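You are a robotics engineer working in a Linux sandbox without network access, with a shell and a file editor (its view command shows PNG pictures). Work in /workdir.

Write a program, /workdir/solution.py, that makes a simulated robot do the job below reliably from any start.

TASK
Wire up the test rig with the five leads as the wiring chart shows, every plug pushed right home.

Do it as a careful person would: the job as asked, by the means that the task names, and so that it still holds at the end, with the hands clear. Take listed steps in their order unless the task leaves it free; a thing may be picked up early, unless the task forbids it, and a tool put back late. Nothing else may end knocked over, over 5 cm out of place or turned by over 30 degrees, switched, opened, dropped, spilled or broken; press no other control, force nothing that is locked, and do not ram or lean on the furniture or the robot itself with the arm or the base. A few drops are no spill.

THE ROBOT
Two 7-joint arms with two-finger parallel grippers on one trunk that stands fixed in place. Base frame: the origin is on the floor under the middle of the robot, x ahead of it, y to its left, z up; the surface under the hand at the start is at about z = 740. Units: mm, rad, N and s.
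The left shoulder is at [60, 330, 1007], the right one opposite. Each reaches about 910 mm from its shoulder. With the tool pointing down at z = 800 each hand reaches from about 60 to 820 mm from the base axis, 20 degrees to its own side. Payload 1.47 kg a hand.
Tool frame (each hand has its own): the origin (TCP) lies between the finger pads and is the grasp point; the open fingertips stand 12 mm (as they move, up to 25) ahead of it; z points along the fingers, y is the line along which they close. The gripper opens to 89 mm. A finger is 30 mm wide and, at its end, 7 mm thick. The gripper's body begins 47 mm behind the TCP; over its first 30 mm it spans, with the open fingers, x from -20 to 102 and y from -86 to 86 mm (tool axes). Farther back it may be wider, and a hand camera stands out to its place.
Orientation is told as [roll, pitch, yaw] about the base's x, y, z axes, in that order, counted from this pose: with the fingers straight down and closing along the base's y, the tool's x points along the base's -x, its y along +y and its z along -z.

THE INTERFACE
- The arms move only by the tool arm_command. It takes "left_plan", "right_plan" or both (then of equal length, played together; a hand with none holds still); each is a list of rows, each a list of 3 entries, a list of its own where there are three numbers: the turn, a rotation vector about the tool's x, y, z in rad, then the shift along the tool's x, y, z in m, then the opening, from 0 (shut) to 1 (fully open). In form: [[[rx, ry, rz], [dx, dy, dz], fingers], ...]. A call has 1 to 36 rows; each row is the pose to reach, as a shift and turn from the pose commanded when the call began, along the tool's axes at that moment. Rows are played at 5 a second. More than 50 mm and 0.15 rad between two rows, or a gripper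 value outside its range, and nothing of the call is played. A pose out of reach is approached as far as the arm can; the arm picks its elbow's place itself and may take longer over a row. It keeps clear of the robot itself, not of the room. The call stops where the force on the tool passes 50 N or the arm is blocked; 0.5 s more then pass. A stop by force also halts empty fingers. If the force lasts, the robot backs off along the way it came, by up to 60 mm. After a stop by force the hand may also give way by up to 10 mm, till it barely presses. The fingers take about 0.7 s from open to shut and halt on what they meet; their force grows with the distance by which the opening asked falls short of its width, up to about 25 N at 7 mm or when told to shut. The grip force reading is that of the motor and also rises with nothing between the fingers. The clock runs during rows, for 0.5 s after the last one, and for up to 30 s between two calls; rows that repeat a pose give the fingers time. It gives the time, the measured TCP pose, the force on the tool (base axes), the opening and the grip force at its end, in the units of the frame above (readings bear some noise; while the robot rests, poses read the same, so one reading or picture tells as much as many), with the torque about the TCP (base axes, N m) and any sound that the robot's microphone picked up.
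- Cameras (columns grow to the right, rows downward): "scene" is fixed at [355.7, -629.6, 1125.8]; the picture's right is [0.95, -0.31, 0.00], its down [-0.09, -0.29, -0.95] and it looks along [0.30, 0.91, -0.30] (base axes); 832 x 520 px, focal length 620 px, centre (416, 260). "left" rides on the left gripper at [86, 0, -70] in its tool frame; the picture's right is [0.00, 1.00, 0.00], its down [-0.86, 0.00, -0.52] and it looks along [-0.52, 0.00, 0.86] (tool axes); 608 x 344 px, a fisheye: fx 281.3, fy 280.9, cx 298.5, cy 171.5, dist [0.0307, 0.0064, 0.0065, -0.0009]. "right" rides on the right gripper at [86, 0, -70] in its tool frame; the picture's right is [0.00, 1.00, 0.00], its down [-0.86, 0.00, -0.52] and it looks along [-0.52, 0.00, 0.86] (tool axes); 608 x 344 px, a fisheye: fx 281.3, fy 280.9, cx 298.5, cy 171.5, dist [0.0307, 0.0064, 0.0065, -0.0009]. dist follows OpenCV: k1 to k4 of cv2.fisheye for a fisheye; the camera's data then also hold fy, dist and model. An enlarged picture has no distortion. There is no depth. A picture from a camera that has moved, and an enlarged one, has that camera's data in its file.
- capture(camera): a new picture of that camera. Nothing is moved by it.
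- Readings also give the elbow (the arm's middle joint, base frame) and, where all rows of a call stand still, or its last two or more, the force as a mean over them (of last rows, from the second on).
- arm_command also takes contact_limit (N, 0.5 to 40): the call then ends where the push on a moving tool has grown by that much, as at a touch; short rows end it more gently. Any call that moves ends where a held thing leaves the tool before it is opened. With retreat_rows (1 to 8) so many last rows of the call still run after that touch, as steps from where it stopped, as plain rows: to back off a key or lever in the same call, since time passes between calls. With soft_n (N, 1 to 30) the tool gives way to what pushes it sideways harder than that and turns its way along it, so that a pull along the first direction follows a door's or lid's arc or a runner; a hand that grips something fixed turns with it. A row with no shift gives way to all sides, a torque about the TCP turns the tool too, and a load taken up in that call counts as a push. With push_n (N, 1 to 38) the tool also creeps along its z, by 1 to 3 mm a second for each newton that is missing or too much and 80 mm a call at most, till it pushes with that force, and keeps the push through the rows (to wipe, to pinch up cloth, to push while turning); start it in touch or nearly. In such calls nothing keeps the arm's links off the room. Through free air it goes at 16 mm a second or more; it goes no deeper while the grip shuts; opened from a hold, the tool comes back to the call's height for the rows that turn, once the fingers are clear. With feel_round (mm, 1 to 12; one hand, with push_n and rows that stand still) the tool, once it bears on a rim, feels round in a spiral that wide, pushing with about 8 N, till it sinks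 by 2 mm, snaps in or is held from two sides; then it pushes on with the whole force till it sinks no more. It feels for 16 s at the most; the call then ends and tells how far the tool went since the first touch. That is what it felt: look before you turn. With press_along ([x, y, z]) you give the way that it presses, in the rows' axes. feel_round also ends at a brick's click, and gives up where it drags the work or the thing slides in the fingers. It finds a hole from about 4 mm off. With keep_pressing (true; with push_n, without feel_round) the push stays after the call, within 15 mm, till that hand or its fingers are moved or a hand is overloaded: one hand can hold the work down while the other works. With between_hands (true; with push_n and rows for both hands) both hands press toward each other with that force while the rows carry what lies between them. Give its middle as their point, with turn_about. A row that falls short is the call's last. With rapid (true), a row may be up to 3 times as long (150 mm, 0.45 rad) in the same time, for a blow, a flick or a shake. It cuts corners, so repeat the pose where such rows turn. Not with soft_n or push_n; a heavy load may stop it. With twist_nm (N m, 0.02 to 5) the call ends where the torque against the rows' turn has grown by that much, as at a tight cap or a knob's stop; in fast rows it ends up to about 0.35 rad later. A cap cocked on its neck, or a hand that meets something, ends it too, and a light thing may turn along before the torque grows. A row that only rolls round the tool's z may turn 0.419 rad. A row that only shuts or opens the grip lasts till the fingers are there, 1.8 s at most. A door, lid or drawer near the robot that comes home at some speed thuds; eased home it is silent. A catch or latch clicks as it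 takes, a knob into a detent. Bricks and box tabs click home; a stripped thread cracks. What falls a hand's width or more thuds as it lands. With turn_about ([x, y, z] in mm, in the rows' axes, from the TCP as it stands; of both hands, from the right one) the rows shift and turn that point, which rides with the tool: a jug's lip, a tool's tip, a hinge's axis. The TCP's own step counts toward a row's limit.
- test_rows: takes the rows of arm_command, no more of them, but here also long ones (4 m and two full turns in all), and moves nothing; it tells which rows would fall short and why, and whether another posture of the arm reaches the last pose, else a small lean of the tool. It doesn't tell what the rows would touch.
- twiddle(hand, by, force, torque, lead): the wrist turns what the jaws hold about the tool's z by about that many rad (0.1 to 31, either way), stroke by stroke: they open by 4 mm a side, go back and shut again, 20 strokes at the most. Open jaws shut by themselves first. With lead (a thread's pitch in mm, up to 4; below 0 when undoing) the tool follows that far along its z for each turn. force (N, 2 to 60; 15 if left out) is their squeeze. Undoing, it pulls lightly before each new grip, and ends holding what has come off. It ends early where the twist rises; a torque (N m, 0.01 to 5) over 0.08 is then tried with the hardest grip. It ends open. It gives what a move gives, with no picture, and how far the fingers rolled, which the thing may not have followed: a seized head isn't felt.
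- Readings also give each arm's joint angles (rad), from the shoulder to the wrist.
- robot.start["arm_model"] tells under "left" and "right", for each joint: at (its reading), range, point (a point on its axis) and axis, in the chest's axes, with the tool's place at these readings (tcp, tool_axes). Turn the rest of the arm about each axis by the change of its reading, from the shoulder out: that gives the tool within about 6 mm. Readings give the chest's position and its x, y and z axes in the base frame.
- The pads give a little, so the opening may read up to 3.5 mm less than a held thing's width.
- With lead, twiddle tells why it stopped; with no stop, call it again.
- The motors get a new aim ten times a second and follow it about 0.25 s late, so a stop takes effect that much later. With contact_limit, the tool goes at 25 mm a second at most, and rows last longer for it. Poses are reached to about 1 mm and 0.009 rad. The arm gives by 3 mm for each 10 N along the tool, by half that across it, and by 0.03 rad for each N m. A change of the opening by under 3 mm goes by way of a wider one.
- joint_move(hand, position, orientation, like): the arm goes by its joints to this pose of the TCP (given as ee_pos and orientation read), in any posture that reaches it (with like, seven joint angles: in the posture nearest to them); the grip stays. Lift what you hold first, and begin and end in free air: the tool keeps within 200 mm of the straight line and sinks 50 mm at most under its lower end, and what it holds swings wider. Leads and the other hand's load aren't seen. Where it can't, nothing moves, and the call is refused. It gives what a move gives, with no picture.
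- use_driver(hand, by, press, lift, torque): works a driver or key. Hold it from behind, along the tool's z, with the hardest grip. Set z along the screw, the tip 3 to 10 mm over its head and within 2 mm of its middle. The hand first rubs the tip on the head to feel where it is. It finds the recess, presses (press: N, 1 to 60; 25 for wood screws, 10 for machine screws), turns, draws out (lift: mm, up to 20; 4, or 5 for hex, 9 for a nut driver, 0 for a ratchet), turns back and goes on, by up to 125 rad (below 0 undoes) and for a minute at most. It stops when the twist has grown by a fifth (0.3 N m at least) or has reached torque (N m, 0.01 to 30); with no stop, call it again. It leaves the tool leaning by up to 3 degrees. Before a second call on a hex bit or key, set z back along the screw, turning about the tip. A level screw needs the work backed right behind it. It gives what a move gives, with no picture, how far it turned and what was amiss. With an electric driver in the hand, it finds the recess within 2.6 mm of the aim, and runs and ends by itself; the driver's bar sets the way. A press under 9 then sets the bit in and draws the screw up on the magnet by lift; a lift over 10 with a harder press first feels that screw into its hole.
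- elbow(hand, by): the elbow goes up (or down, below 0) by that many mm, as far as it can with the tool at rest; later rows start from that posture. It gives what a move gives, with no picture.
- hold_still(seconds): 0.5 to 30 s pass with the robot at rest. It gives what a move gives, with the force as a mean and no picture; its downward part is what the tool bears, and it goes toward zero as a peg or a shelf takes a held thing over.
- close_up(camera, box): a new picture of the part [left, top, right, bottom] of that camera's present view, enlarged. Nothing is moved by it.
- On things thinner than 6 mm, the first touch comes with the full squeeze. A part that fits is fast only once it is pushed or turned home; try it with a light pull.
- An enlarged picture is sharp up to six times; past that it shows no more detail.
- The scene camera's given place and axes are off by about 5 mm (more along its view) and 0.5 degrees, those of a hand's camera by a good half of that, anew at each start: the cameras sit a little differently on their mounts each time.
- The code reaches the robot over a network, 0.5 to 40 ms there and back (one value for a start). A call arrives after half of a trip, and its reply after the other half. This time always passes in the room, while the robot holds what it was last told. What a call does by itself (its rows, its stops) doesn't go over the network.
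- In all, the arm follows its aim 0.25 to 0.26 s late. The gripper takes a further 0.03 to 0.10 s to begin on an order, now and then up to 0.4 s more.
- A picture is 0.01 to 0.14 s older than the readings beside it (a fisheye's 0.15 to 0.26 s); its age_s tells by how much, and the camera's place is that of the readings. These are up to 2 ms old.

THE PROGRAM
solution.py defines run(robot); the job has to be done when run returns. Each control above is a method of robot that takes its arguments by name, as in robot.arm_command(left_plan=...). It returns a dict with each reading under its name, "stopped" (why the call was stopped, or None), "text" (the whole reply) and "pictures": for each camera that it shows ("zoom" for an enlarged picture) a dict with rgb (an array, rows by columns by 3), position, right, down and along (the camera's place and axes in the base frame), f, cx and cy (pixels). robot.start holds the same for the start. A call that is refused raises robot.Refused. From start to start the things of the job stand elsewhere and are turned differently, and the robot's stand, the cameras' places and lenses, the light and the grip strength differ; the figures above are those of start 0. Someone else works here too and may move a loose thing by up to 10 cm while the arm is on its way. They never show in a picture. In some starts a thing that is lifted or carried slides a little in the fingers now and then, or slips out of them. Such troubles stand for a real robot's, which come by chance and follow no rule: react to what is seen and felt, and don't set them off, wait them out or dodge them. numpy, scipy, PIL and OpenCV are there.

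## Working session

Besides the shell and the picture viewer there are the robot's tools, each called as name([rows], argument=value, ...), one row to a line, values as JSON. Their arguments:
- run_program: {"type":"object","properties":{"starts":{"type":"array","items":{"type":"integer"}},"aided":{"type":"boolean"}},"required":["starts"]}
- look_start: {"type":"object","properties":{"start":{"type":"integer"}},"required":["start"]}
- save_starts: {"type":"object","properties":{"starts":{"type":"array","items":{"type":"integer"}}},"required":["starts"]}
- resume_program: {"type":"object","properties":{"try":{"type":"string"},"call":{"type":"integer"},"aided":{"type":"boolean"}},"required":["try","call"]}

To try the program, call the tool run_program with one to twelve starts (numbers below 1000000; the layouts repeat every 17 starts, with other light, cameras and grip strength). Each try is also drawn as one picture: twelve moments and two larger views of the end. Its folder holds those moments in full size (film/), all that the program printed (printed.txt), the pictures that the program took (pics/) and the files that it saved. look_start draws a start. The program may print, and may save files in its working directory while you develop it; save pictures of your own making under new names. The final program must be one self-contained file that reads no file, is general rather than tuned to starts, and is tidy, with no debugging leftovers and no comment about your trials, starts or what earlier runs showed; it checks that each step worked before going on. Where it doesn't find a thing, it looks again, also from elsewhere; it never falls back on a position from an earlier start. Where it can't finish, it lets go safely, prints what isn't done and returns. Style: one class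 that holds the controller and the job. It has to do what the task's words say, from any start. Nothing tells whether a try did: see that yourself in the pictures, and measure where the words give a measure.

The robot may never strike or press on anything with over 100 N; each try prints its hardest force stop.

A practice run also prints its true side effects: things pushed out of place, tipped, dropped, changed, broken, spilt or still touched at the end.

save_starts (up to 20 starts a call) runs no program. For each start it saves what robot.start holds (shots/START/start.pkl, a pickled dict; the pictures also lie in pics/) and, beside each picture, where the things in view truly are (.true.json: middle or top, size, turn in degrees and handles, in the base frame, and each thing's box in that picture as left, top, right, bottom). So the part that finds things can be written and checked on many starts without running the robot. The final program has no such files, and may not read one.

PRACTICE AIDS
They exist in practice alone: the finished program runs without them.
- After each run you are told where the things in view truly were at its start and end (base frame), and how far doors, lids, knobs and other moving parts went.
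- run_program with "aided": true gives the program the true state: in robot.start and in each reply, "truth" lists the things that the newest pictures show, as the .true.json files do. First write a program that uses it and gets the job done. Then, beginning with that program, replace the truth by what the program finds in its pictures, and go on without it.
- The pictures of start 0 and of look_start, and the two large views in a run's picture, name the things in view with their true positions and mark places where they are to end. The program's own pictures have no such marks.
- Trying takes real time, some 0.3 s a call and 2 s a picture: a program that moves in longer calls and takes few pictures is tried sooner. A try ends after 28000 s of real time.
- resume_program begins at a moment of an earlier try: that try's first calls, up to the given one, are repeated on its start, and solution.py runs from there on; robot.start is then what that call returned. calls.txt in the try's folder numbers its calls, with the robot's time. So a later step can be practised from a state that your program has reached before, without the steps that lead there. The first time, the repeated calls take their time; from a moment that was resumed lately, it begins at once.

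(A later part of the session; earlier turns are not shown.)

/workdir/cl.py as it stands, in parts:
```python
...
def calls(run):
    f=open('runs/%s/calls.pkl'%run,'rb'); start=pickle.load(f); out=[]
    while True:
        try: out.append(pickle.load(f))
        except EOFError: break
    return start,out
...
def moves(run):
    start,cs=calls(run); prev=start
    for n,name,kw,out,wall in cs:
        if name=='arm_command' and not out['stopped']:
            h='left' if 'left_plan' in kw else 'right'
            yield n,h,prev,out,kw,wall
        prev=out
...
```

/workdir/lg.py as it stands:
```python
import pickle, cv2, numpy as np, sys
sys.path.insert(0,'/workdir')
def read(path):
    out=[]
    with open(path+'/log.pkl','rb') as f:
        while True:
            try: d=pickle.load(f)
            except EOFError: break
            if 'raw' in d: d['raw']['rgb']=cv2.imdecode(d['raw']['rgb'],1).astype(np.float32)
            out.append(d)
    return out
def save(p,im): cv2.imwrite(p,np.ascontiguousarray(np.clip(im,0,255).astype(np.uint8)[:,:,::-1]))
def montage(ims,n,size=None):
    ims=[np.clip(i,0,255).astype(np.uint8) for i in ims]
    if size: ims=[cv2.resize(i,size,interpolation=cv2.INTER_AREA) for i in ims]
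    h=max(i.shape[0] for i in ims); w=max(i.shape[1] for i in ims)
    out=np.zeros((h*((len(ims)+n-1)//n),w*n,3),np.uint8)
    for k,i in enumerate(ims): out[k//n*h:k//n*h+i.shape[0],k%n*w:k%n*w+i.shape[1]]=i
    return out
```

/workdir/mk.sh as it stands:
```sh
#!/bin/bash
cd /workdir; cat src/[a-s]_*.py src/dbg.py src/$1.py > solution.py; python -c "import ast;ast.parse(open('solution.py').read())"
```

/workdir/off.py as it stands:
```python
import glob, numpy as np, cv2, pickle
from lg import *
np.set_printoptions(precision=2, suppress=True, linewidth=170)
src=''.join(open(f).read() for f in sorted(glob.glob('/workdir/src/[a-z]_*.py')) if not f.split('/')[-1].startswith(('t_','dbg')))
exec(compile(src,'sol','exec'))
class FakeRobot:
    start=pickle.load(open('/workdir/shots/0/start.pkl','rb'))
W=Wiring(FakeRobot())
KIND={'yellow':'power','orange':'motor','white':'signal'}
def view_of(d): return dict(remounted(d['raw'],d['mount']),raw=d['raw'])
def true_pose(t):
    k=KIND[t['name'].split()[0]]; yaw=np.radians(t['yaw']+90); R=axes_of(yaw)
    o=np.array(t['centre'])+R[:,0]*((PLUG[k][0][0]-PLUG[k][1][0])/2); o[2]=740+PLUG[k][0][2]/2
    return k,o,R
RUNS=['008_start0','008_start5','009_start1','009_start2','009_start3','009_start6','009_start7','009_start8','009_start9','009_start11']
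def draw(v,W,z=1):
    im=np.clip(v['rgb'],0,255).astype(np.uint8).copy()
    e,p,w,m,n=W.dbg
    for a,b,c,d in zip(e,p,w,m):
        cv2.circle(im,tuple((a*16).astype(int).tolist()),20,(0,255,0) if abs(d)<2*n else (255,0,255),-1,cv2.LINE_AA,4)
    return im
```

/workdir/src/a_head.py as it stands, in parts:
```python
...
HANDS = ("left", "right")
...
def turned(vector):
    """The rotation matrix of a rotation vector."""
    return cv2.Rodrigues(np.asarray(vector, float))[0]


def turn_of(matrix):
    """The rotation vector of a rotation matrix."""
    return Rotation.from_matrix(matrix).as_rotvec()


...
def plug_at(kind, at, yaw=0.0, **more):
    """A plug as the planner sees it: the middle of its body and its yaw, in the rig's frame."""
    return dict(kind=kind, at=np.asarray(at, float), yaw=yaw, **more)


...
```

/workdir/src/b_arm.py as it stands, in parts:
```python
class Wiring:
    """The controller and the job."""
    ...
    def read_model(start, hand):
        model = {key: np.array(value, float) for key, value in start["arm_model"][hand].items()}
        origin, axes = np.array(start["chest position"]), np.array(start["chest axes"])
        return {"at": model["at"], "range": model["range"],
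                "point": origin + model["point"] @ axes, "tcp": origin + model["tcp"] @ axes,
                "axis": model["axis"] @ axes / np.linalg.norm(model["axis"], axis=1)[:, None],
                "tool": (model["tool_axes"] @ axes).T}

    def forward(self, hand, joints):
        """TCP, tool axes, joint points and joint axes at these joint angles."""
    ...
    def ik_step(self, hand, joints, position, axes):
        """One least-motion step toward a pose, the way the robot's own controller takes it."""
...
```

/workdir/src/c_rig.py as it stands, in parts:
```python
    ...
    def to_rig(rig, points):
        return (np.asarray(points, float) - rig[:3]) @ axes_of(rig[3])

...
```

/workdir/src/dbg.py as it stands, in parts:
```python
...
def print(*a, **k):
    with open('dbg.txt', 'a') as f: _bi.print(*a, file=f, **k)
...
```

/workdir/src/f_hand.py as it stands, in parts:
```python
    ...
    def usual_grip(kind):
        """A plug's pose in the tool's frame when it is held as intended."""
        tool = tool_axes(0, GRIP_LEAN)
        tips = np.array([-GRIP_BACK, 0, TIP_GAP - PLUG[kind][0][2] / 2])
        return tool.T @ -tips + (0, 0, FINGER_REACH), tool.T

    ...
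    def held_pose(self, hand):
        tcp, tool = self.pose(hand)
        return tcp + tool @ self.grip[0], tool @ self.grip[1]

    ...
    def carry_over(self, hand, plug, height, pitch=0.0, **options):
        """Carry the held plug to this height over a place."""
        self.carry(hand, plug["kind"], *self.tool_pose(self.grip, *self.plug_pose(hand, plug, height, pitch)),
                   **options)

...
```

```bash
cd /workdir; python - <<'E'
from cl import *
st,cs=calls('020_start5'); W.model={h:W.read_model(st,h) for h in HANDS}
print(W.model['left']['range'].T)
for n,name,kw,o,wall in cs:
    if 302<=n<=318: print(n,name,o['t'],len(kw.get('left_plan',[])),np.array(o['left_joint angles']),o['left_elbow'],o['left_ee_pos'],o['left_orientation'],round(wall))
c=[c for c in cs if c[0]==314][0]; print(np.array([r[0]+r[1] for r in c[2]['left_plan']])); print(c[3]['text'])
E
```

```text
[[-3.05 -2.02 -3.05 -0.05 -3.05 -1.66 -3.05]
 [ 3.05  2.06  3.05  3.16  3.05  3.11  3.05]]
302 arm_command 564.0 5 [ 0.27  0.44  0.04  2.   -0.06  0.66 -2.79] [225.6, 282.0, 1250.1] [573.2, 168.5, 795.4] [0.007, -0.045, 0.0] 553
303 arm_command 565.7 6 [ 0.26  0.46  0.05  1.97 -0.06  0.69 -2.79] [229.3, 286.0, 1245.5] [580.1, 168.5, 795.5] [0.009, -0.038, -0.001] 553
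304 arm_command 566.6 2 [ 0.26  0.45  0.05  1.98 -0.06  0.67 -2.79] [228.7, 284.3, 1246.8] [580.0, 168.6, 795.3] [0.005, -0.046, -0.004] 553
305 arm_command 568.0 3 [ 0.26  0.45  0.04  1.98 -0.06  0.67 -2.79] [228.7, 284.3, 1246.8] [580.2, 169.2, 795.2] [0.005, -0.046, 0.005] 553
306 arm_command 569.0 2 [ 0.25  0.37  0.06  1.95 -0.06  0.78 -2.79] [210.7, 289.3, 1260.2] [580.6, 168.8, 839.9] [0.005, -0.047, 0.005] 553
307 arm_command 571.0 7 [ 0.24  0.37  0.07  1.95 -0.05  0.79 -2.81] [208.4, 289.5, 1260.6] [579.7, 169.4, 843.2] [-0.002, -0.042, -0.003] 553
309 arm_command 571.9 1 [ 0.24  0.33  0.07  1.92 -0.04  0.85 -2.81] [199.2, 291.5, 1269.0] [581.1, 168.8, 870.4] [-0.002, -0.042, -0.003] 553
310 arm_command 575.3 14 [ 0.49  0.26  0.26  1.55 -0.    1.41 -2.4 ] [163.5, 258.6, 1278.7] [455.2, -28.4, 1022.6] [0.002, 0.098, -0.005] 553
312 arm_command 579.4 13 [ 0.25 -0.12  0.08  2.    0.04  1.36 -2.83] [74.3, 321.8, 1305.1] [453.7, 185.2, 1021.8] [0.002, 0.098, -0.005] 553
314 arm_command 584.0 9 [ 1.9  -0.64 -1.23  1.97 -0.53  1.51 -2.33] [159.6, 462.9, 1254.1] [454.0, 185.4, 1021.3] [0.002, 0.098, -0.007] 553
315 joint_move 590.5 0 [ 2.    0.71 -2.09  2.09  0.61  1.47  2.86] [32.9, 156.4, 1246.9] [450.7, 230.1, 1030.2] [-0.003, -0.002, -0.004] 553
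316 arm_command 591.7 3 [ 2.07  0.77 -2.37  2.12  0.5   1.61  2.7 ] [7.4, 157.9, 1244.8] [400.6, 299.3, 1080.7] [0.002, 0.0, -0.003] 553
317 arm_command 594.2 10 [ 1.78  0.39 -2.12  2.05  0.3   1.41  2.68] [87.8, 236.2, 1285.5] [454.7, 401.6, 1022.4] [0.0, 0.098, -0.004] 553
[[-0.   -0.01  0.11 -0.01 -0.01  0.02]
 [-0.01 -0.03  0.22 -0.01 -0.03  0.03]
 [-0.01 -0.04  0.33 -0.02 -0.04  0.05]
 [-0.01 -0.06  0.44 -0.02 -0.06  0.06]
 [-0.02 -0.07  0.55 -0.03 -0.07  0.08]
 [-0.02 -0.09  0.66 -0.03 -0.08  0.09]
 [-0.02 -0.1   0.77 -0.04 -0.1   0.11]
 [-0.03 -0.11  0.88 -0.04 -0.11  0.13]
 [-0.03 -0.13  1.   -0.05 -0.13  0.14]]
t: 584.0
left_ee_pos: [454.0, 185.4, 1021.3]
left_orientation: [0.002, 0.098, -0.007]
left_force: [-0.9, -0.4, -0.2]
left_torque: [0.03, -0.01, 0.05]
left_opening: 88.7
left_gripper_force: 0.0
left_joint angles: [1.895, -0.637, -1.232, 1.967, -0.531, 1.51, -2.33]
left_elbow: [159.6, 462.9, 1254.1]
right_ee_pos: [400.6, -401.4, 1078.8]
right_orientation: [0.0, 0.001, -0.002]
right_force: [0.3, 0.0, 0.1]
right_torque: [0.02, 0.0, -0.01]
right_opening: 26.1
right_gripper_force: 0.0
right_joint angles: [0.546, -0.548, -0.559, 2.135, -0.281, 1.487, -3.06]
right_elbow: [-25.2, -414.3, 1280.8]
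left joints allow a turn about the tool's z of: [1.222, -5.76]
the left forearm leant on something, up to 40 N
chest position: [0.2, -0.2, 1007.0]
chest axes: [[1.0, -0.0001, -0.0002], [0.0001, 1.0, 0.0004], [0.0002, -0.0004, 1.0]]
stops so far: 1
stopped in row 1 (left hand): the arm was blocked; the commanded pose is now the measured one
```

```bash
cd /workdir; cat > cl2.py <<'E'
from cl import *
import sys
def walk(h,j,t1,R1):
    start,A,_,_=W.forward(h,j); turn=turn_of(R1@A.T); n=int(1+max(np.linalg.norm(t1-start)/20,np.linalg.norm(turn)/0.08)); out=[j]
    for part in np.r_[np.arange(1,n+1)/n,1,1]:
        j=W.ik_step(h,j,start+part*(t1-start),turned(part*turn)@A); out.append(j)
    return np.array(out)
for run in sys.argv[1:]:
    st,_=calls(run); W.model={h:W.read_model(st,h) for h in HANDS}; W.wall=2000; gaps=[]
    for n,h,a,b,kw,wall in moves(run):
        j0=np.array(a[h+'_joint angles']); j1=np.array(b[h+'_joint angles'])
        t1,R1,pts,_=W.forward(h,j1); js=walk(h,j0,t1,R1)
        if h=='left': gaps.append(wall-b['left_elbow'][1])
        if h=='left' and js[:,6].min()<-2.93: print(run[-2:],n,len(kw[h+'_plan']),round(b['t']-a['t'],1),t1.round(),'j7',j0[6].round(2),js[:,6].min().round(2),j1[6].round(2),'sat',(js[:,6]<-3.049).sum(),'d',round(np.linalg.norm(W.forward(h,js[-1])[2][3]-pts[3])),'gap',round(wall-b[h+'_elbow'][1]))
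    print('min gap',np.sort(gaps)[:5])
E
python cl2.py 020_start5 020_start69 020_start70 020_start72 > tmp/o.txt; wc -l tmp/o.txt; grep -v "sat 0" tmp/o.txt | head -70
```

```text
61 tmp/o.txt
t5 153 4 4.6 [ 399.  301. 1081.] j7 -2.84 -3.05 -3.07 sat 3 d 5 gap 219
t5 176 4 1.5 [ 451.  229. 1030.] j7 -3.06 -3.06 -2.92 sat 1 d 1 gap 227
t5 325 9 4.4 [487.  60. 878.] j7 -2.41 -3.05 -3.06 sat 8 d 2 gap 151
t5 326 8 2.1 [487.  62. 814.] j7 -3.06 -3.06 -2.97 sat 1 d 13 gap 147
min gap [143.4  146.29 146.79 150.69 150.69]
min gap [141.2  146.01 148.41 168.61 169.11]
min gap [142.4  152.21 153.31 153.61 167.11]
min gap [142.6  143.15 147.65 147.75 147.75]
```

```bash
cd /workdir; cat > st.py <<'E'
import re,glob,sys,numpy as np
SY={"12 V":0,"FUSE IN":-104,"FUSE OUT":-146,"POWER":-208,"MOTOR":-250,"DATA":-292,"MOTOR IN":-354,"SPEED":-416,"AUX 2":-500,"RADIO OUT":-562}
LEFT={"12 V","FUSE OUT","MOTOR","DATA","AUX 2"}
H=[];D=[]
for pat in sys.argv[1:]:
 for f in sorted(glob.glob('runs/%s*/dbg.txt'%pat)):
    L=open(f).read().split('\n'); prev=None; mv=None; bad=False
    for l in L:
        if l.startswith('Trouble'): mv=None
        m=re.search(r'MOVE (\w+) (\w+) \[\s*(\S+)\s+(\S+?)\s*\] -> ([A-Z0-9 ]+?) (None|[-\d.]+) expect \[\s*(\S+)\s+(\S+?)\s*\]',l)
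        if m: mv=m.groups(); src=prev
        if l.startswith('t '):
            if mv:
                k=mv[1][0]; sock=mv[4]; tw=-1 if sock in LEFT else 1
                g=re.search(k+(r'\(W\)\((-?\d+),(-?\d+),(-?\d+)\)' if tw<0 else r'\((-?\d+),(-?\d+),(-?\d+)\)\(W\)'),l)
                if g and float(mv[6])!=-13:
                    x,y,a=map(int,g.groups()); p=(float(mv[2]),float(mv[3]))
                    ends=None
                    for q in re.finditer(k+r'\((-?\d+),(-?\d+),(-?\d+)\??\)\((-?\d+),(-?\d+),(-?\d+)\??\)',src):
                        e=np.array(q.groups(),float).reshape(2,3)
                        if np.abs(e[0 if tw<0 else 1,:2]-p).max()<2.1: ends=e
                    o=None if ends is None else ends[1 if tw<0 else 0]
                    (D if mv[5]=='None' else H).append((f[5:-8],k,sock,mv[5],p,o,'exp',float(mv[6]),tw*(float(mv[7])-SY[sock]),'got',x,tw*(y-SY[sock]),tw*a))
            mv=None; prev=l
for h in sorted(H,key=lambda h:(h[3],h[1],h[2])): print(h[0][4:],*h[1:4],int(h[4][0]),int(h[4][1]-SY[h[2]]),'got',*h[10:])
print()
for h in sorted(D,key=lambda h:(h[1],h[2])):
    if h[5] is None: continue
    tw=-1 if h[2] in LEFT else 1
    print(h[0][9:],h[1],h[2],'held',int(h[4][0]),int(tw*(h[4][1]-SY[h[2]])),'other',int(h[5][0]),int(tw*(h[5][1]-SY[h[2]])),int(tw*h[5][2]),'exp',int(h[7]),int(h[8]),'got',*h[10:])
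E
python st.py 017 018 020
```

```text
start5 m MOTOR 0.0 -193 125 got -35 56 1
start6 m MOTOR 0.0 -98 130 got -37 58 2
start7 m MOTOR 0.0 -150 120 got -32 55 0
start5 m MOTOR 0.0 -195 125 got -41 61 4
start5 p 12 V 0.0 -149 -95 got -27 58 0
start5 p 12 V 0.0 -151 -95 got -29 57 0
start3 p FUSE IN 0.0 -126 58 got -47 76 14
start11 p FUSE IN 0.0 -134 59 got -66 92 28
start8 p FUSE IN 0.0 -75 91 got -27 43 -9
start9 p FUSE IN 0.0 -129 68 got -76 123 42
start69 p FUSE IN 0.0 -91 68 got -32 64 2
start70 p FUSE IN 0.0 -64 88 got -25 29 -19
start70 p FUSE IN 0.0 -13 0 got -64 120 37
start72 p FUSE IN 0.0 -13 0 got -25 41 -13
start13 p FUSE OUT 0.0 -189 -206 got -26 51 -5
start15 p FUSE OUT 0.0 -38 -15 got -44 73 13
start15 p FUSE OUT 0.0 -13 0 got -33 78 8
start15 p FUSE OUT 0.0 -13 0 got -26 48 -8
start16 p FUSE OUT 0.0 -142 -219 got -23 4 -38
start16 p FUSE OUT 0.0 -13 0 got -39 89 10
start16 p FUSE OUT 0.0 -13 0 got -36 83 5
start16 p FUSE OUT 0.0 -13 0 got -37 65 -1
start0 p POWER 0.0 -85 -240 got -37 70 6
start3 p POWER 0.0 -95 -248 got -28 48 -7
start10 p POWER 0.0 -190 -232 got -41 89 15
start11 p POWER 0.0 -114 -242 got -38 70 9
start12 p POWER 0.0 -190 -230 got -44 89 16
start14 p POWER 0.0 -106 -232 got -38 67 2
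start7 p POWER 0.0 -190 -217 got -29 57 0
start8 p POWER 0.0 -205 -165 got -29 59 -2
start9 p POWER 0.0 -119 -239 got -31 63 2
start69 p POWER 0.0 -125 -220 got -130 -79 -92
start69 p POWER 0.0 -13 0 got -44 74 8
start70 p POWER 0.0 -105 -244 got -122 -77 -87
start70 p POWER 0.0 -13 0 got -33 52 -5
start72 p POWER 0.0 -167 -239 got -59 88 24
start0 s AUX 2 0.0 -65 -55 got -49 74 16
start11 s AUX 2 0.0 -87 -41 got -50 73 16
start14 s AUX 2 0.0 -72 -37 got -48 73 14
start5 s AUX 2 0.0 -127 245 got -31 52 -2
start5 s AUX 2 0.0 -128 244 got -33 52 -2
start70 s AUX 2 0.0 -59 -36 got -46 72 14
start0 s DATA 0.0 -57 20 got -46 70 13
start3 s DATA 0.0 -44 31 got -44 69 11
start12 s DATA 0.0 -40 -83 got -85 90 27
start16 s DATA 0.0 -113 53 got -80 46 13
start9 s DATA 0.0 -113 21 got -47 71 13
start70 s DATA 0.0 -90 7 got -44 69 11
start10 s RADIO OUT 0.0 -175 92 got -50 76 18
start13 s RADIO OUT 0.0 -131 34 got -52 77 18
start5 s DATA 110.0 -129 -111 got -107 114 56
start6 s DATA 110.0 -42 157 got -100 106 50
start7 s DATA 110.0 -39 109 got -105 109 54
start5 s DATA 110.0 -130 -111 got -108 114 57
start69 s SPEED 110.0 -108 124 got -108 115 53
start15 p FUSE IN 55.0 -142 -234 got -65 98 33

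0 m MOTOR IN held -62 178 other -59 242 -2 exp -48 122 got -91 147 58
3 m MOTOR IN held -86 149 other -63 209 -20 exp -51 122 got -80 145 53
10 m MOTOR IN held -99 141 other -118 203 17 exp -86 122 got -115 150 69
11 m MOTOR IN held -79 156 other -62 215 -5 exp -50 122 got -84 150 55
12 m MOTOR IN held -126 187 other -122 251 -2 exp -89 122 got -126 116 63
13 m MOTOR IN held -72 170 other -53 231 -17 exp -44 122 got -94 108 49
14 m MOTOR IN held -161 141 other -135 176 -41 exp -98 122 got -108 147 65
15 m MOTOR IN held -59 170 other -60 234 0 exp -49 122 got -98 107 51
16 m MOTOR IN held -128 160 other -134 223 5 exp -97 122 got -127 153 74
8 m MOTOR IN held -90 146 other -67 205 -7 exp -54 122 got -84 146 55
9 m MOTOR IN held -64 163 other -68 202 -11 exp -54 122 got -81 148 52
69 m MOTOR IN held -83 178 other -94 241 10 exp -71 122 got -108 151 66
70 m MOTOR IN held -108 153 other -129 214 19 exp -94 122 got -123 152 73
72 m MOTOR IN held -100 150 other -126 209 25 exp -92 122 got -122 151 72
0 p 12 V held -67 11 other -60 74 -5 exp -49 86 got -57 70 15
13 p 12 V held -113 12 other -101 75 -10 exp -76 97 got -66 90 32
16 p 12 V held -117 10 other -134 72 15 exp -97 103 got -93 107 49
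10 p FUSE IN held -83 22 other -60 83 -19 exp -49 95 got -48 80 20
12 p FUSE IN held -181 14 other -147 69 -31 exp -105 102 got -61 85 28
14 p FUSE IN held -109 15 other -118 79 8 exp -87 105 got -85 100 43
7 p FUSE IN held -50 31 other -80 88 28 exp -62 104 got -77 88 34
72 p FUSE IN held -142 7 other -161 69 17 exp -113 105 got -115 112 61
5 p FUSE OUT held -41 2 other -80 142 48 exp -62 122 got -78 138 55
5 p FUSE OUT held -44 208 other -59 270 13 exp -48 122 got -96 143 63
12 s AUX 2 held -96 -7 other -132 45 35 exp -96 75 got -93 115 49
6 s AUX 2 held -87 -24 other -74 39 -12 exp -58 55 got -33 58 4
9 s AUX 2 held -63 -1 other -89 56 24 exp -68 76 got -64 81 28
72 s AUX 2 held -154 -12 other -165 51 9 exp -113 90 got -138 98 72
10 s DATA held -66 -27 other -76 36 9 exp -60 55 got -35 61 7
11 s DATA held -73 0 other -77 63 4 exp -60 80 got -74 64 19
3 s RADIO OUT held -134 33 other -151 96 15 exp -108 122 got -134 104 71
15 s RADIO OUT held -97 5 other -126 62 27 exp -92 90 got -108 96 56
16 s RADIO OUT held -148 97 other -121 156 -26 exp -89 122 got -64 158 47
7 s RADIO OUT held -72 46 other -62 110 -8 exp -50 122 got -57 103 30
8 s RADIO OUT held -159 -6 other -123 48 -33 exp -90 75 got -63 84 29
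69 s RADIO OUT held -103 -25 other -125 36 20 exp -91 63 got -78 90 38
13 s SPEED held -94 92 other -69 152 -22 exp -55 122 got -65 131 43
14 s SPEED held -91 185 other -71 247 -17 exp -56 122 got -99 108 49
15 s SPEED held -58 116 other -75 178 17 exp -58 122 got -81 143 53
8 s SPEED held -70 163 other -50 224 -17 exp -43 122 got -106 100 52
72 s SPEED held -76 100 other -81 165 5 exp -63 122 got -80 140 51
```

```bash
cd /workdir; python - <<'E'
from cl import *
st,cs=calls('020_start69')
sel=[c for c in cs if 165<=c[0]<=190]
for n,name,kw,o,wall in sel: print(n,name,o['t'],len(kw.get('left_plan',[])),o['left_ee_pos'],o['left_opening'])
E
grep -n "MOVE" runs/020_start69/dbg.txt | head -8
```

```text
165 arm_command 292.4 1 [628.8, 161.3, 868.9] 30.0
166 arm_command 295.3 12 [503.9, 135.9, 1021.5] 88.7
168 arm_command 300.0 13 [502.9, -79.3, 1020.7] 88.7
170 arm_command 304.2 5 [517.9, -18.2, 876.8] 26.5
171 arm_command 306.4 8 [516.9, -18.9, 814.0] 26.5
173 arm_command 307.3 1 [516.4, -17.2, 808.1] 26.5
174 arm_command 309.8 7 [516.6, -16.9, 766.2] 26.5
175 arm_command 311.1 3 [516.6, -16.8, 766.3] 17.3
176 arm_command 312.1 2 [516.8, -17.6, 793.1] 17.3
177 arm_command 316.4 19 [582.3, 17.8, 1008.0] 16.8
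178 arm_command 319.6 13 [581.9, 17.2, 1082.1] 16.8
179 arm_command 324.1 20 [602.6, 201.8, 1082.2] 16.8
180 arm_command 326.4 9 [602.6, 202.7, 1006.7] 16.8
181 arm_command 328.6 8 [593.7, 201.9, 836.3] 16.8
182 arm_command 330.9 9 [591.4, 202.1, 793.2] 16.8
184 arm_command 332.5 4 [614.1, 202.6, 793.8] 16.8
185 arm_command 334.0 5 [620.3, 202.6, 794.4] 16.8
186 arm_command 336.0 7 [630.4, 202.4, 794.5] 16.8
187 arm_command 336.9 2 [630.2, 202.5, 794.3] 16.8
188 arm_command 338.3 3 [630.3, 202.5, 793.4] 27.0
189 arm_command 339.2 2 [629.6, 202.7, 839.9] 27.0
190 arm_command 341.2 7 [628.7, 202.2, 842.0] 27.0
2:  plan 7.1 MOVE left power [ -79. -427.] -> [-125. -427.] None expect [-121. -370.]
5:  plan 6.4 MOVE left signal [-108. -292.] -> SPEED 110.0 expect [ -86. -302.]
15:  plan 6.1 MOVE left signal [-108. -301.] -> DATA None expect [ -13. -416.]
25:  plan 3.7 MOVE left motor [ -83. -176.] -> MOTOR IN None expect [ -71. -232.]
35:  plan 4.0 MOVE left motor [-108. -204.] -> MOTOR None expect [ -13. -354.]
45:  plan 2.9 MOVE left power [-125. -428.] -> POWER 0.0 expect [ -53. -152.]
55:  plan 9.4 MOVE left power [ -13. -208.] -> POWER 0.0 expect [ -53. -152.]
75:  plan 1.4 MOVE left power [ -44. -135.] -> FUSE OUT None expect [ -13. -208.]
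```

```bash
cd /workdir; python - <<'E'
from cl import *
st,cs=calls('020_start69')
kws=[c[2] for c in cs if 176<=c[0]<=181]
src='''import numpy as np, cv2
K=%r
def run(robot):
    ims=[]
    def shot(tag):
        r=robot.close_up(camera='scene',box=[200,0,720,520])
        ims.append(cv2.resize(r['pictures']['zoom']['rgb'],(400,400),interpolation=cv2.INTER_AREA))
        print(tag,r['t'],[(np.round(t['centre']).astype(int).tolist()) for t in r['truth'] if 'yellow' in t['name'] and t['centre'][1]<330])
    for i,k in enumerate(K):
        robot.arm_command(**k); shot(i)
    cv2.imwrite('m.png',np.vstack([np.hstack(ims[:3]),np.hstack(ims[3:6])])[...,::-1])
'''%kws
open('solution.py','w').write(src)
E
```

```text
(no output)
```

resume_program(try="020_start69", call=175, aided=true)

```text
start 69: the program crashed; ended at 312 s after 2 calls; force stops 0; side effects: rg lead1 b is still touched; picture: runs/021_start69/film.png
truly, at the start (base frame, mm): red power lead middle [471.0, 366.0, 743.0]; yellow power plug middle [534.0, 435.0, 746.0], turned -62.0 degrees; yellow power plug middle [564.0, 378.0, 746.0], turned -62.0 degrees; red power lead middle [484.0, -26.0, 743.0]; yellow power plug middle [546.0, 44.0, 746.0], turned -62.0 degrees; yellow power plug middle [577.0, -12.0, 746.0], turned -61.0 degrees; black motor lead middle [480.0, 252.0, 743.0]; orange motor plug middle [559.0, 299.0, 746.0], turned -80.0 degrees; orange motor plug middle [570.0, 236.0, 746.0], turned -80.0 degrees; blue signal lead middle [455.0, 106.0, 743.0]; white signal plug middle [513.0, 177.0, 746.0], turned -60.0 degrees; white signal plug middle [546.0, 122.0, 746.0], turned -60.0 degrees; blue signal lead middle [459.0, -174.0, 743.0]; white signal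 plug middle [528.0, -114.0, 746.0], turned -69.0 degrees; white signal plug middle [551.0, -174.0, 746.0], turned -69.0 degrees; flight controller middle [468.0, -310.0, 744.0], turned 0.0 degrees
truly, at the end (base frame, mm): red power lead middle [471.0, 366.0, 743.0]; yellow power plug middle [534.0, 435.0, 746.0], turned -62.0 degrees; yellow power plug middle [564.0, 378.0, 746.0], turned -62.0 degrees; red power lead middle [450.0, 15.0, 752.0]; yellow power plug middle [542.0, 44.0, 746.0], turned -90.0 degrees; yellow power plug middle [531.0, -18.0, 774.0], turned -90.0 degrees; black motor lead middle [558.0, 109.0, 765.0]; orange motor plug middle [642.0, 161.0, 774.0], turned -90.0 degrees; orange motor plug middle [642.0, 57.0, 774.0], turned -90.0 degrees; blue signal lead middle [560.0, 57.0, 764.0]; white signal plug middle [641.0, 119.0, 774.0], turned -90.0 degrees; white signal plug middle [641.0, -5.0, 774.0], turned -90.0 degrees; blue signal lead middle [459.0, -174.0, 743.0]; white signal plug middle [528.0, -114.0, 746.0], turned -69.0 degrees; white signal plug middle [551.0, -174.0, 746.0], turned -69.0 degrees; propeller duct middle [580.0, -303.0, 753.0], turned -90.0 degrees
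Traceback (most recent call last):
  File "solution.py", line 10, in run
    robot.arm_command(**k); shot(i)
                            ~~~~^^^
  File "solution.py", line 8, in shot
    print(tag,r['t'],[(np.round(t['centre']).astype(int).tolist()) for t in r['truth'] if 'yellow' in t['name'] and t['centre'][1]<330])
              ~^^^^^
KeyError: 't'
```

```bash
cd /workdir; sed -i "s/print(tag,r\['t'\],/print(tag,/" solution.py; tail -8 solution.py | cut -c1-200
```

```text
    ims=[]
    def shot(tag):
        r=robot.close_up(camera='scene',box=[200,0,720,520])
        ims.append(cv2.resize(r['pictures']['zoom']['rgb'],(400,400),interpolation=cv2.INTER_AREA))
        print(tag,[(np.round(t['centre']).astype(int).tolist()) for t in r['truth'] if 'yellow' in t['name'] and t['centre'][1]<330])
    for i,k in enumerate(K):
        robot.arm_command(**k); shot(i)
    cv2.imwrite('m.png',np.vstack([np.hstack(ims[:3]),np.hstack(ims[3:6])])[...,::-1])
```

resume_program(try="020_start69", call=175, aided=true)

```text
start 69: the program ran to its end; ended at 329 s after 12 calls; force stops 0; side effects: rg lead1 b is still touched; picture: runs/022_start69/film.png
truly, at the start (base frame, mm): red power lead middle [471.0, 366.0, 743.0]; yellow power plug middle [534.0, 435.0, 746.0], turned -62.0 degrees; yellow power plug middle [564.0, 378.0, 746.0], turned -62.0 degrees; red power lead middle [484.0, -26.0, 743.0]; yellow power plug middle [546.0, 44.0, 746.0], turned -62.0 degrees; yellow power plug middle [577.0, -12.0, 746.0], turned -61.0 degrees; black motor lead middle [480.0, 252.0, 743.0]; orange motor plug middle [559.0, 299.0, 746.0], turned -80.0 degrees; orange motor plug middle [570.0, 236.0, 746.0], turned -80.0 degrees; blue signal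 lead middle [455.0, 106.0, 743.0]; white signal plug middle [513.0, 177.0, 746.0], turned -60.0 degrees; white signal plug middle [546.0, 122.0, 746.0], turned -60.0 degrees; blue signal lead middle [459.0, -174.0, 743.0]; white signal plug middle [528.0, -114.0, 746.0], turned -69.0 degrees; white signal plug middle [551.0, -174.0, 746.0], turned -69.0 degrees; flight controller middle [468.0, -310.0, 744.0], turned 0.0 degrees
truly, at the end (base frame, mm): red power lead middle [471.0, 366.0, 743.0]; yellow power plug middle [534.0, 435.0, 746.0], turned -62.0 degrees; yellow power plug middle [564.0, 378.0, 746.0], turned -62.0 degrees; red power lead middle [519.0, 201.0, 776.0]; yellow power plug middle [587.0, 152.0, 749.0], turned -159.0 degrees; yellow power plug middle [608.0, 202.0, 816.0], turned -90.0 degrees; black motor lead middle [557.0, 109.0, 769.0]; orange motor plug middle [642.0, 161.0, 774.0], turned -90.0 degrees; orange motor plug middle [642.0, 57.0, 774.0], turned -90.0 degrees; blue signal lead middle [559.0, 57.0, 769.0]; white signal plug middle [641.0, 119.0, 774.0], turned -90.0 degrees; white signal plug middle [641.0, -5.0, 774.0], turned -90.0 degrees; blue signal lead middle [459.0, -174.0, 743.0]; white signal plug middle [528.0, -114.0, 746.0], turned -69.0 degrees; white signal plug middle [551.0, -174.0, 746.0], turned -69.0 degrees; wiring chart middle [871.0, 81.0, 873.0], turned -93.0 degrees
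0 [[542, 44, 746], [531, -18, 773]]
1 [[528, 58, 759], [602, 17, 993]]
2 [[529, 45, 790], [601, 18, 1067]]
3 [[557, 72, 817], [623, 202, 1067]]
4 [[528, 74, 760], [622, 202, 992]]
5 [[587, 152, 749], [608, 202, 816]]
```

View /workdir/runs/022_start69/m.png

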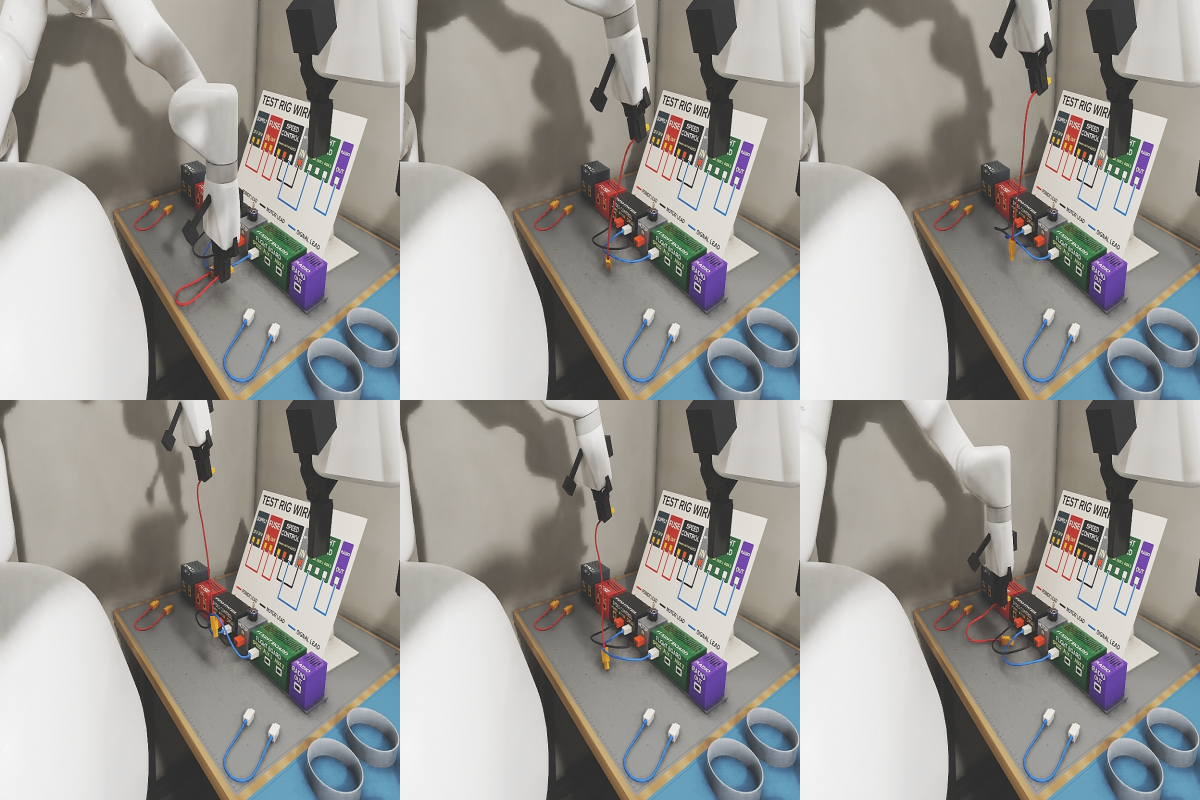

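```bash
cd /workdir; python - <<'E'
from off import *
import builtins
d=[d for d in read('runs/020_start69') if d['hand']=='left'][-1]
open('src/t_e4.py','w').write('''
def run(robot):
    w = Wiring(robot); hand = 'left'
    w.rig['left'] = w.rig['right'] = np.array(%r); w.wall = w.rig['left'][1] + 92
    w.opening[hand] = 0; w.grip = w.usual_grip('power')
    robot.capture(camera='scene')
    def fol():
        held = w.held_pose(hand)[0]
        c = [np.array(t['centre']) for t in w.state['truth'] if 'yellow' in t['name'] and t['centre'][1] < 345]
        c.sort(key=lambda p: np.linalg.norm(p - held))
        return w.to_rig(w.rig[hand], c[-1]).round().astype(int).tolist() if len(c) > 1 else None
    def watch(tag, n):
        out = []
        for i in range(n):
            robot.close_up(camera='scene', box=[200, 0, 720, 520]) if i == 0 else None
            w.state = robot.hold_still(seconds=0.5); out.append(fol())
        _bi.print(tag, out)
    def go(x, y, h, p, **k): w.carry_over(hand, plug_at('power', (x, y)), h, p, **k)
    go(-125, -428, 28, 0, pace=22, rest=0)
    go(-61, -396, 262, -0.3, pace=22, rest=0, eased=True)
    go(-100, -396, 360, -0.3, pace=22, rest=0, eased=True); watch('up', 14)
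    go(-100, -208, 360, -0.3, pace=22, rest=0, eased=True); watch('over', 8)
    go(-45, -208, 300, -0.3, pace=22, rest=0, eased=True); watch('fwd', 6)
    go(-45, -208, 245, -0.3, pace=22, rest=0, eased=True); watch('touch', 2)
    go(-60, -208, 70, 0, pace=22, rest=0); watch('land', 1)
''' % d['rig'].tolist())
E
./mk.sh t_e4
```

```text
(no output)
```

resume_program(try="020_start69", call=175, aided=true)

```text
start 69: the program ran to its end; ended at 362 s after 44 calls; force stops 0; side effects: rg lead1 b is still touched; picture: runs/023_start69/film.png
truly, at the start (base frame, mm): red power lead middle [471.0, 366.0, 743.0]; yellow power plug middle [534.0, 435.0, 746.0], turned -62.0 degrees; yellow power plug middle [564.0, 378.0, 746.0], turned -62.0 degrees; red power lead middle [484.0, -26.0, 743.0]; yellow power plug middle [546.0, 44.0, 746.0], turned -62.0 degrees; yellow power plug middle [577.0, -12.0, 746.0], turned -61.0 degrees; black motor lead middle [480.0, 252.0, 743.0]; orange motor plug middle [559.0, 299.0, 746.0], turned -80.0 degrees; orange motor plug middle [570.0, 236.0, 746.0], turned -80.0 degrees; blue signal lead middle [455.0, 106.0, 743.0]; white signal plug middle [513.0, 177.0, 746.0], turned -60.0 degrees; white signal plug middle [546.0, 122.0, 746.0], turned -60.0 degrees; blue signal lead middle [459.0, -174.0, 743.0]; white signal plug middle [528.0, -114.0, 746.0], turned -69.0 degrees; white signal plug middle [551.0, -174.0, 746.0], turned -69.0 degrees; flight controller middle [468.0, -310.0, 744.0], turned 0.0 degrees
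truly, at the end (base frame, mm): red power lead middle [471.0, 366.0, 743.0]; yellow power plug middle [534.0, 435.0, 746.0], turned -62.0 degrees; yellow power plug middle [564.0, 378.0, 746.0], turned -62.0 degrees; red power lead middle [553.0, 198.0, 763.0]; yellow power plug middle [631.0, 280.0, 750.0], turned -50.0 degrees; yellow power plug middle [597.0, 202.0, 818.0], turned -90.0 degrees; black motor lead middle [559.0, 109.0, 784.0]; orange motor plug middle [642.0, 161.0, 774.0], turned -90.0 degrees; orange motor plug middle [642.0, 57.0, 774.0], turned -90.0 degrees; blue signal lead middle [560.0, 64.0, 790.0]; white signal plug middle [641.0, 119.0, 775.0], turned -90.0 degrees; white signal plug middle [639.0, -4.0, 775.0], turned -97.0 degrees; blue signal lead middle [459.0, -174.0, 743.0]; white signal plug middle [528.0, -114.0, 746.0], turned -69.0 degrees; white signal plug middle [551.0, -174.0, 746.0], turned -69.0 degrees; wiring chart middle [871.0, 81.0, 873.0], turned -93.0 degrees
up [[-87, -369, 87], [-87, -368, 87], [-87, -368, 87], [-87, -368, 87], [-88, -368, 87], [-89, -368, 87], [-89, -368, 87], [-89, -368, 87], [-90, -367, 87], [-89, -367, 87], [-90, -367, 87], [-90, -367, 87], [-91, -367, 87], [-91, -367, 87]]
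over [[-82, -329, 109], [-82, -329, 109], [-82, -330, 109], [-82, -330, 109], [-82, -330, 109], [-82, -330, 109], [-82, -330, 109], [-82, -330, 109]]
fwd [[-71, -240, 29], [-83, -237, 29], [-90, -230, 29], [-93, -220, 29], [-94, -212, 29], [-94, -206, 30]]
touch [[-64, -223, 19], [-64, -223, 19]]
land [[-19, -130, 10]]
```

```bash
cd /workdir; grep -n "MOVE\|^t \|hover call" runs/020_start72/dbg.txt | tail -32 | head -14 | cut -c1-150;  python - <<'E'
from cl import *
st,cs=calls('020_start72')
for n,name,kw,o,wall in cs:
    if 565<o['t']<600: print(n,name,o['t'],o['left_ee_pos'],o['left_opening'],np.array(o['left_joint angles']))
E
```

```text
96:   [look 64 hover call 311 ]
102:   [look 66 hover call 326 ]
104:t 576.8 p(-161,-35,17)(-142,-97,17)
105:  plan 0.8 MOVE left power [-142.  -97.] -> FUSE IN None expect [-113.    1.]
106:   [look 69 hover call 334 ]
112:   [look 71 hover call 349 ]
114:t 612.4 p(-115,8,61)(W)
115:  plan 1.7  plan 8.0 MOVE left power [ -13. -104.] -> FUSE IN 0.0 expect [-53. -48.]
116:   [look 74 hover call 359 ]
124:   [look 76 hover call 378 ]
126:   [look 77 hover call 382 ]
128:   [look 78 hover call 386 ]
130:   [look 79 hover call 390 ]
132:   [look 80 hover call 397 ]
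325 arm_command 566.6 [578.8, 264.2, 841.5] 27.5 [ 1.3   1.19 -1.54  1.94  1.25  1.37  2.52]
327 arm_command 567.6 [578.2, 264.3, 870.8] 27.5 [ 1.3   1.17 -1.6   1.92  1.2   1.43  2.53]
328 arm_command 570.7 [454.7, 349.1, 1022.1] 89.0 [ 1.42  0.99 -2.03  2.    0.79  1.75  2.37]
330 arm_command 576.8 [454.7, 133.8, 1023.5] 89.0 [ 1.68  1.12 -1.99  1.83  0.98  1.91  2.82]
332 arm_command 580.8 [451.0, 309.4, 876.2] 26.9 [ 1.59  1.31 -1.84  2.38  1.22  1.53  2.62]
333 arm_command 583.0 [449.6, 308.3, 813.2] 26.9 [ 1.59  1.36 -1.67  2.43  1.37  1.44  2.6 ]
335 arm_command 583.8 [450.2, 309.7, 807.5] 26.9 [ 1.58  1.36 -1.66  2.43  1.39  1.44  2.6 ]
336 arm_command 586.2 [452.0, 310.2, 767.2] 26.9 [ 1.56  1.37 -1.53  2.44  1.49  1.37  2.58]
337 arm_command 587.5 [451.9, 310.3, 767.3] 17.3 [ 1.56  1.37 -1.53  2.44  1.49  1.36  2.58]
338 arm_command 588.8 [450.7, 310.4, 836.2] 17.3 [ 1.59  1.34 -1.74  2.42  1.32  1.47  2.61]
339 arm_command 590.3 [545.7, 306.4, 838.1] 17.3 [ 1.32  1.28 -1.63  2.08  1.32  1.45  2.38]
340 arm_command 592.6 [542.8, 306.0, 794.1] 17.3 [ 1.31  1.33 -1.54  2.11  1.41  1.4   2.36]
342 arm_command 594.8 [563.4, 307.4, 794.1] 17.3 [ 1.27  1.33 -1.52  2.05  1.42  1.38  2.37]
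343 arm_command 596.1 [569.9, 307.1, 794.1] 17.3 [ 1.25  1.33 -1.52  2.02  1.42  1.38  2.38]
344 arm_command 598.0 [579.2, 307.0, 794.3] 17.3 [ 1.22  1.33 -1.51  1.98  1.41  1.38  2.4 ]
345 arm_command 598.9 [579.1, 306.9, 794.1] 17.3 [ 1.22  1.33 -1.51  1.99  1.42  1.37  2.39]
```

```bash
cd /workdir; python - <<'E'
from off import *
import builtins
d=[d for d in read('runs/020_start72') if d['hand']=='left'][-1]
open('src/t_e4.py','w').write('''
def run(robot):
    w = Wiring(robot); hand = 'left'
    w.rig['left'] = w.rig['right'] = np.array(%r); w.wall = w.rig['left'][1] + 92
    w.opening[hand] = 0; w.grip = w.usual_grip('power')
    robot.capture(camera='scene')
    def fol():
        held = w.held_pose(hand)[0]
        c = [t for t in w.state['truth'] if 'yellow' in t['name'] and t['centre'][1] > 285]
        c.sort(key=lambda t: np.linalg.norm(np.array(t['centre']) - held))
        return w.to_rig(w.rig[hand], c[-1]['centre']).round().astype(int).tolist() + [int(c[-1]['yaw'] + 90)] if len(c) > 1 else None
    def watch(tag, n):
        out = []
        for i in range(n):
            robot.close_up(camera='scene', box=[200, 0, 720, 520]) if i == 0 else None
            w.state = robot.hold_still(seconds=0.5); out.append(fol())
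        _bi.print(tag, str(out).replace(' ', ''))
        return out[-1]
    def go(x, y, h, p, **k): w.carry_over(hand, plug_at('power', (x, y)), h, p, **k)
    go(-142, -97, 28, 0, pace=22, rest=0)
    go(-101, -60, 245, -0.3, pace=22, rest=0, eased=True)
    go(-101, -60, 330, -0.3, pace=22, rest=0, eased=True); watch('up', 14)
    go(-33, -104, 330, -0.3, pace=22, rest=0, eased=True); watch('over', 14)
    go(-33, -104, 245, -0.3, pace=22, rest=0, eased=True); watch('touch', 2)
    go(-48, -104, 70, 0, pace=22, rest=0); f = watch('land', 1)
    for x, h in ((-33, 245), (-33, 245), (-60, 245), (-60, 245), (-60, 225), (-60, 225), (-85, 245), (-85, 245)):
        go(np.clip(f[0] + 60, -130, -45), f[1] - 25, 245, -0.3, pace=22, rest=0, eased=True)
        go(x, -104, 320, -0.3, pace=15, rest=15, eased=True); watch('over', 2)
        go(x, -104, h, -0.3, pace=12, rest=0, eased=True); watch('touch', 1)
        go(x - 15, -104, 70, 0, pace=22, rest=0); watch('land', 1)
        go(-25, -104, 34, 0, pace=22, rest=0); f = watch('   plug %%d %%d' %% (x, h), 1)
''' % d['rig'].tolist())
E
./mk.sh t_e4
```

```text
(no output)
```

resume_program(try="020_start72", call=337, aided=true)

```text
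start 72: the program ran to its end; ended at 808 s after 154 calls; force stops 0; side effects: rg lead0 b is still touched; picture: runs/024_start72/film.png
truly, at the start (base frame, mm): red power lead middle [371.0, 320.0, 743.0]; yellow power plug middle [446.0, 377.0, 746.0], turned -73.0 degrees; yellow power plug middle [465.0, 316.0, 746.0], turned -73.0 degrees; red power lead middle [448.0, -1.0, 743.0]; yellow power plug middle [540.0, 17.0, 746.0], turned -99.0 degrees; yellow power plug middle [530.0, -46.0, 746.0], turned -99.0 degrees; black motor lead middle [413.0, 201.0, 743.0]; orange motor plug middle [477.0, 266.0, 746.0], turned -65.0 degrees; orange motor plug middle [504.0, 208.0, 746.0], turned -65.0 degrees; blue signal lead middle [441.0, 119.0, 743.0]; white signal plug middle [523.0, 159.0, 746.0], turned -85.0 degrees; white signal plug middle [529.0, 95.0, 746.0], turned -85.0 degrees; blue signal lead middle [360.0, -95.0, 743.0]; white signal plug middle [450.0, -79.0, 746.0], turned -100.0 degrees; white signal plug middle [439.0, -142.0, 746.0], turned -100.0 degrees; flight controller middle [418.0, -310.0, 744.0], turned 0.0 degrees
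truly, at the end (base frame, mm): red power lead middle [477.0, 323.0, 752.0]; yellow power plug middle [536.0, 393.0, 746.0], turned -67.0 degrees; yellow power plug middle [579.0, 305.0, 778.0], turned -90.0 degrees; red power lead middle [508.0, 233.0, 757.0]; yellow power plug middle [593.0, 265.0, 774.0], turned -90.0 degrees; yellow power plug middle [593.0, 203.0, 774.0], turned -90.0 degrees; black motor lead middle [508.0, 109.0, 763.0]; orange motor plug middle [591.0, 161.0, 774.0], turned -90.0 degrees; orange motor plug middle [591.0, 57.0, 774.0], turned -90.0 degrees; blue signal lead middle [510.0, 57.0, 762.0]; white signal plug middle [592.0, 119.0, 774.0], turned -90.0 degrees; white signal plug middle [591.0, -5.0, 774.0], turned -90.0 degrees; blue signal lead middle [506.0, -120.0, 763.0]; white signal plug middle [591.0, -89.0, 774.0], turned -90.0 degrees; white signal plug middle [591.0, -151.0, 774.0], turned -90.0 degrees; wiring chart middle [834.0, 131.0, 873.0], turned -95.0 degrees
up [[-132,-72,72,155],[-155,-62,70,161],[-168,-57,71,163],[-180,-52,73,163],[-184,-52,74,163],[-183,-54,74,163],[-173,-57,73,162],[-162,-54,73,160],[-149,-48,74,157],[-137,-39,76,154],[-137,-35,77,155],[-155,-44,74,159],[-179,-53,75,161],[-191,-50,78,161]]
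over [[-99,-89,75,159],[-99,-89,75,158],[-99,-89,75,158],[-99,-89,75,158],[-99,-89,75,158],[-99,-89,75,158],[-99,-89,75,158],[-99,-89,75,158],[-99,-89,75,158],[-99,-89,75,158],[-99,-89,75,158],[-99,-89,75,158],[-99,-89,75,158],[-99,-89,75,158]]
touch [[-102,-93,20,151],[-102,-93,20,151]]
land [[-37,-13,10,16]]
over [[-90,-72,67,155],[-93,-92,64,159]]
touch [[-101,-94,20,150]]
land [[-37,-34,10,10]]
   plug -33 245 [[-37,-38,6,6]]
over [[-99,-94,64,160],[-97,-88,65,158]]
touch [[-104,-91,20,151]]
land [[-40,-25,10,13]]
   plug -33 245 [[-39,-29,6,10]]
over [[-126,-90,64,159],[-126,-90,64,159]]
touch [[-129,-93,20,150]]
land [[-49,-18,9,9]]
   plug -60 245 [[-47,-20,6,13]]
over [[-130,-84,66,159],[-126,-89,64,159]]
touch [[-131,-91,20,147]]
land [[-64,-45,9,2]]
   plug -60 245 [[-46,-32,6,11]]
over [[-143,-76,65,160],[-141,-78,65,160]]
touch [[-134,-94,19,132]]
land [[-60,-40,9,3]]
   plug -60 225 [[-48,-31,6,11]]
over [[-129,-71,63,159],[-127,-76,62,159]]
touch [[-129,-92,19,130]]
land [[-56,-29,8,7]]
   plug -60 225 [[-51,-25,6,13]]
over [[-149,-75,62,158],[-148,-77,62,159]]
touch [[-163,-89,20,151]]
land [[-87,-14,8,13]]
   plug -85 245 [[-78,-4,6,32]]
over [[-143,-74,60,158],[-146,-83,59,160]]
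touch [[-153,-92,20,147]]
land [[-87,-41,8,3]]
   plug -85 245 [[-64,-17,6,23]]
```

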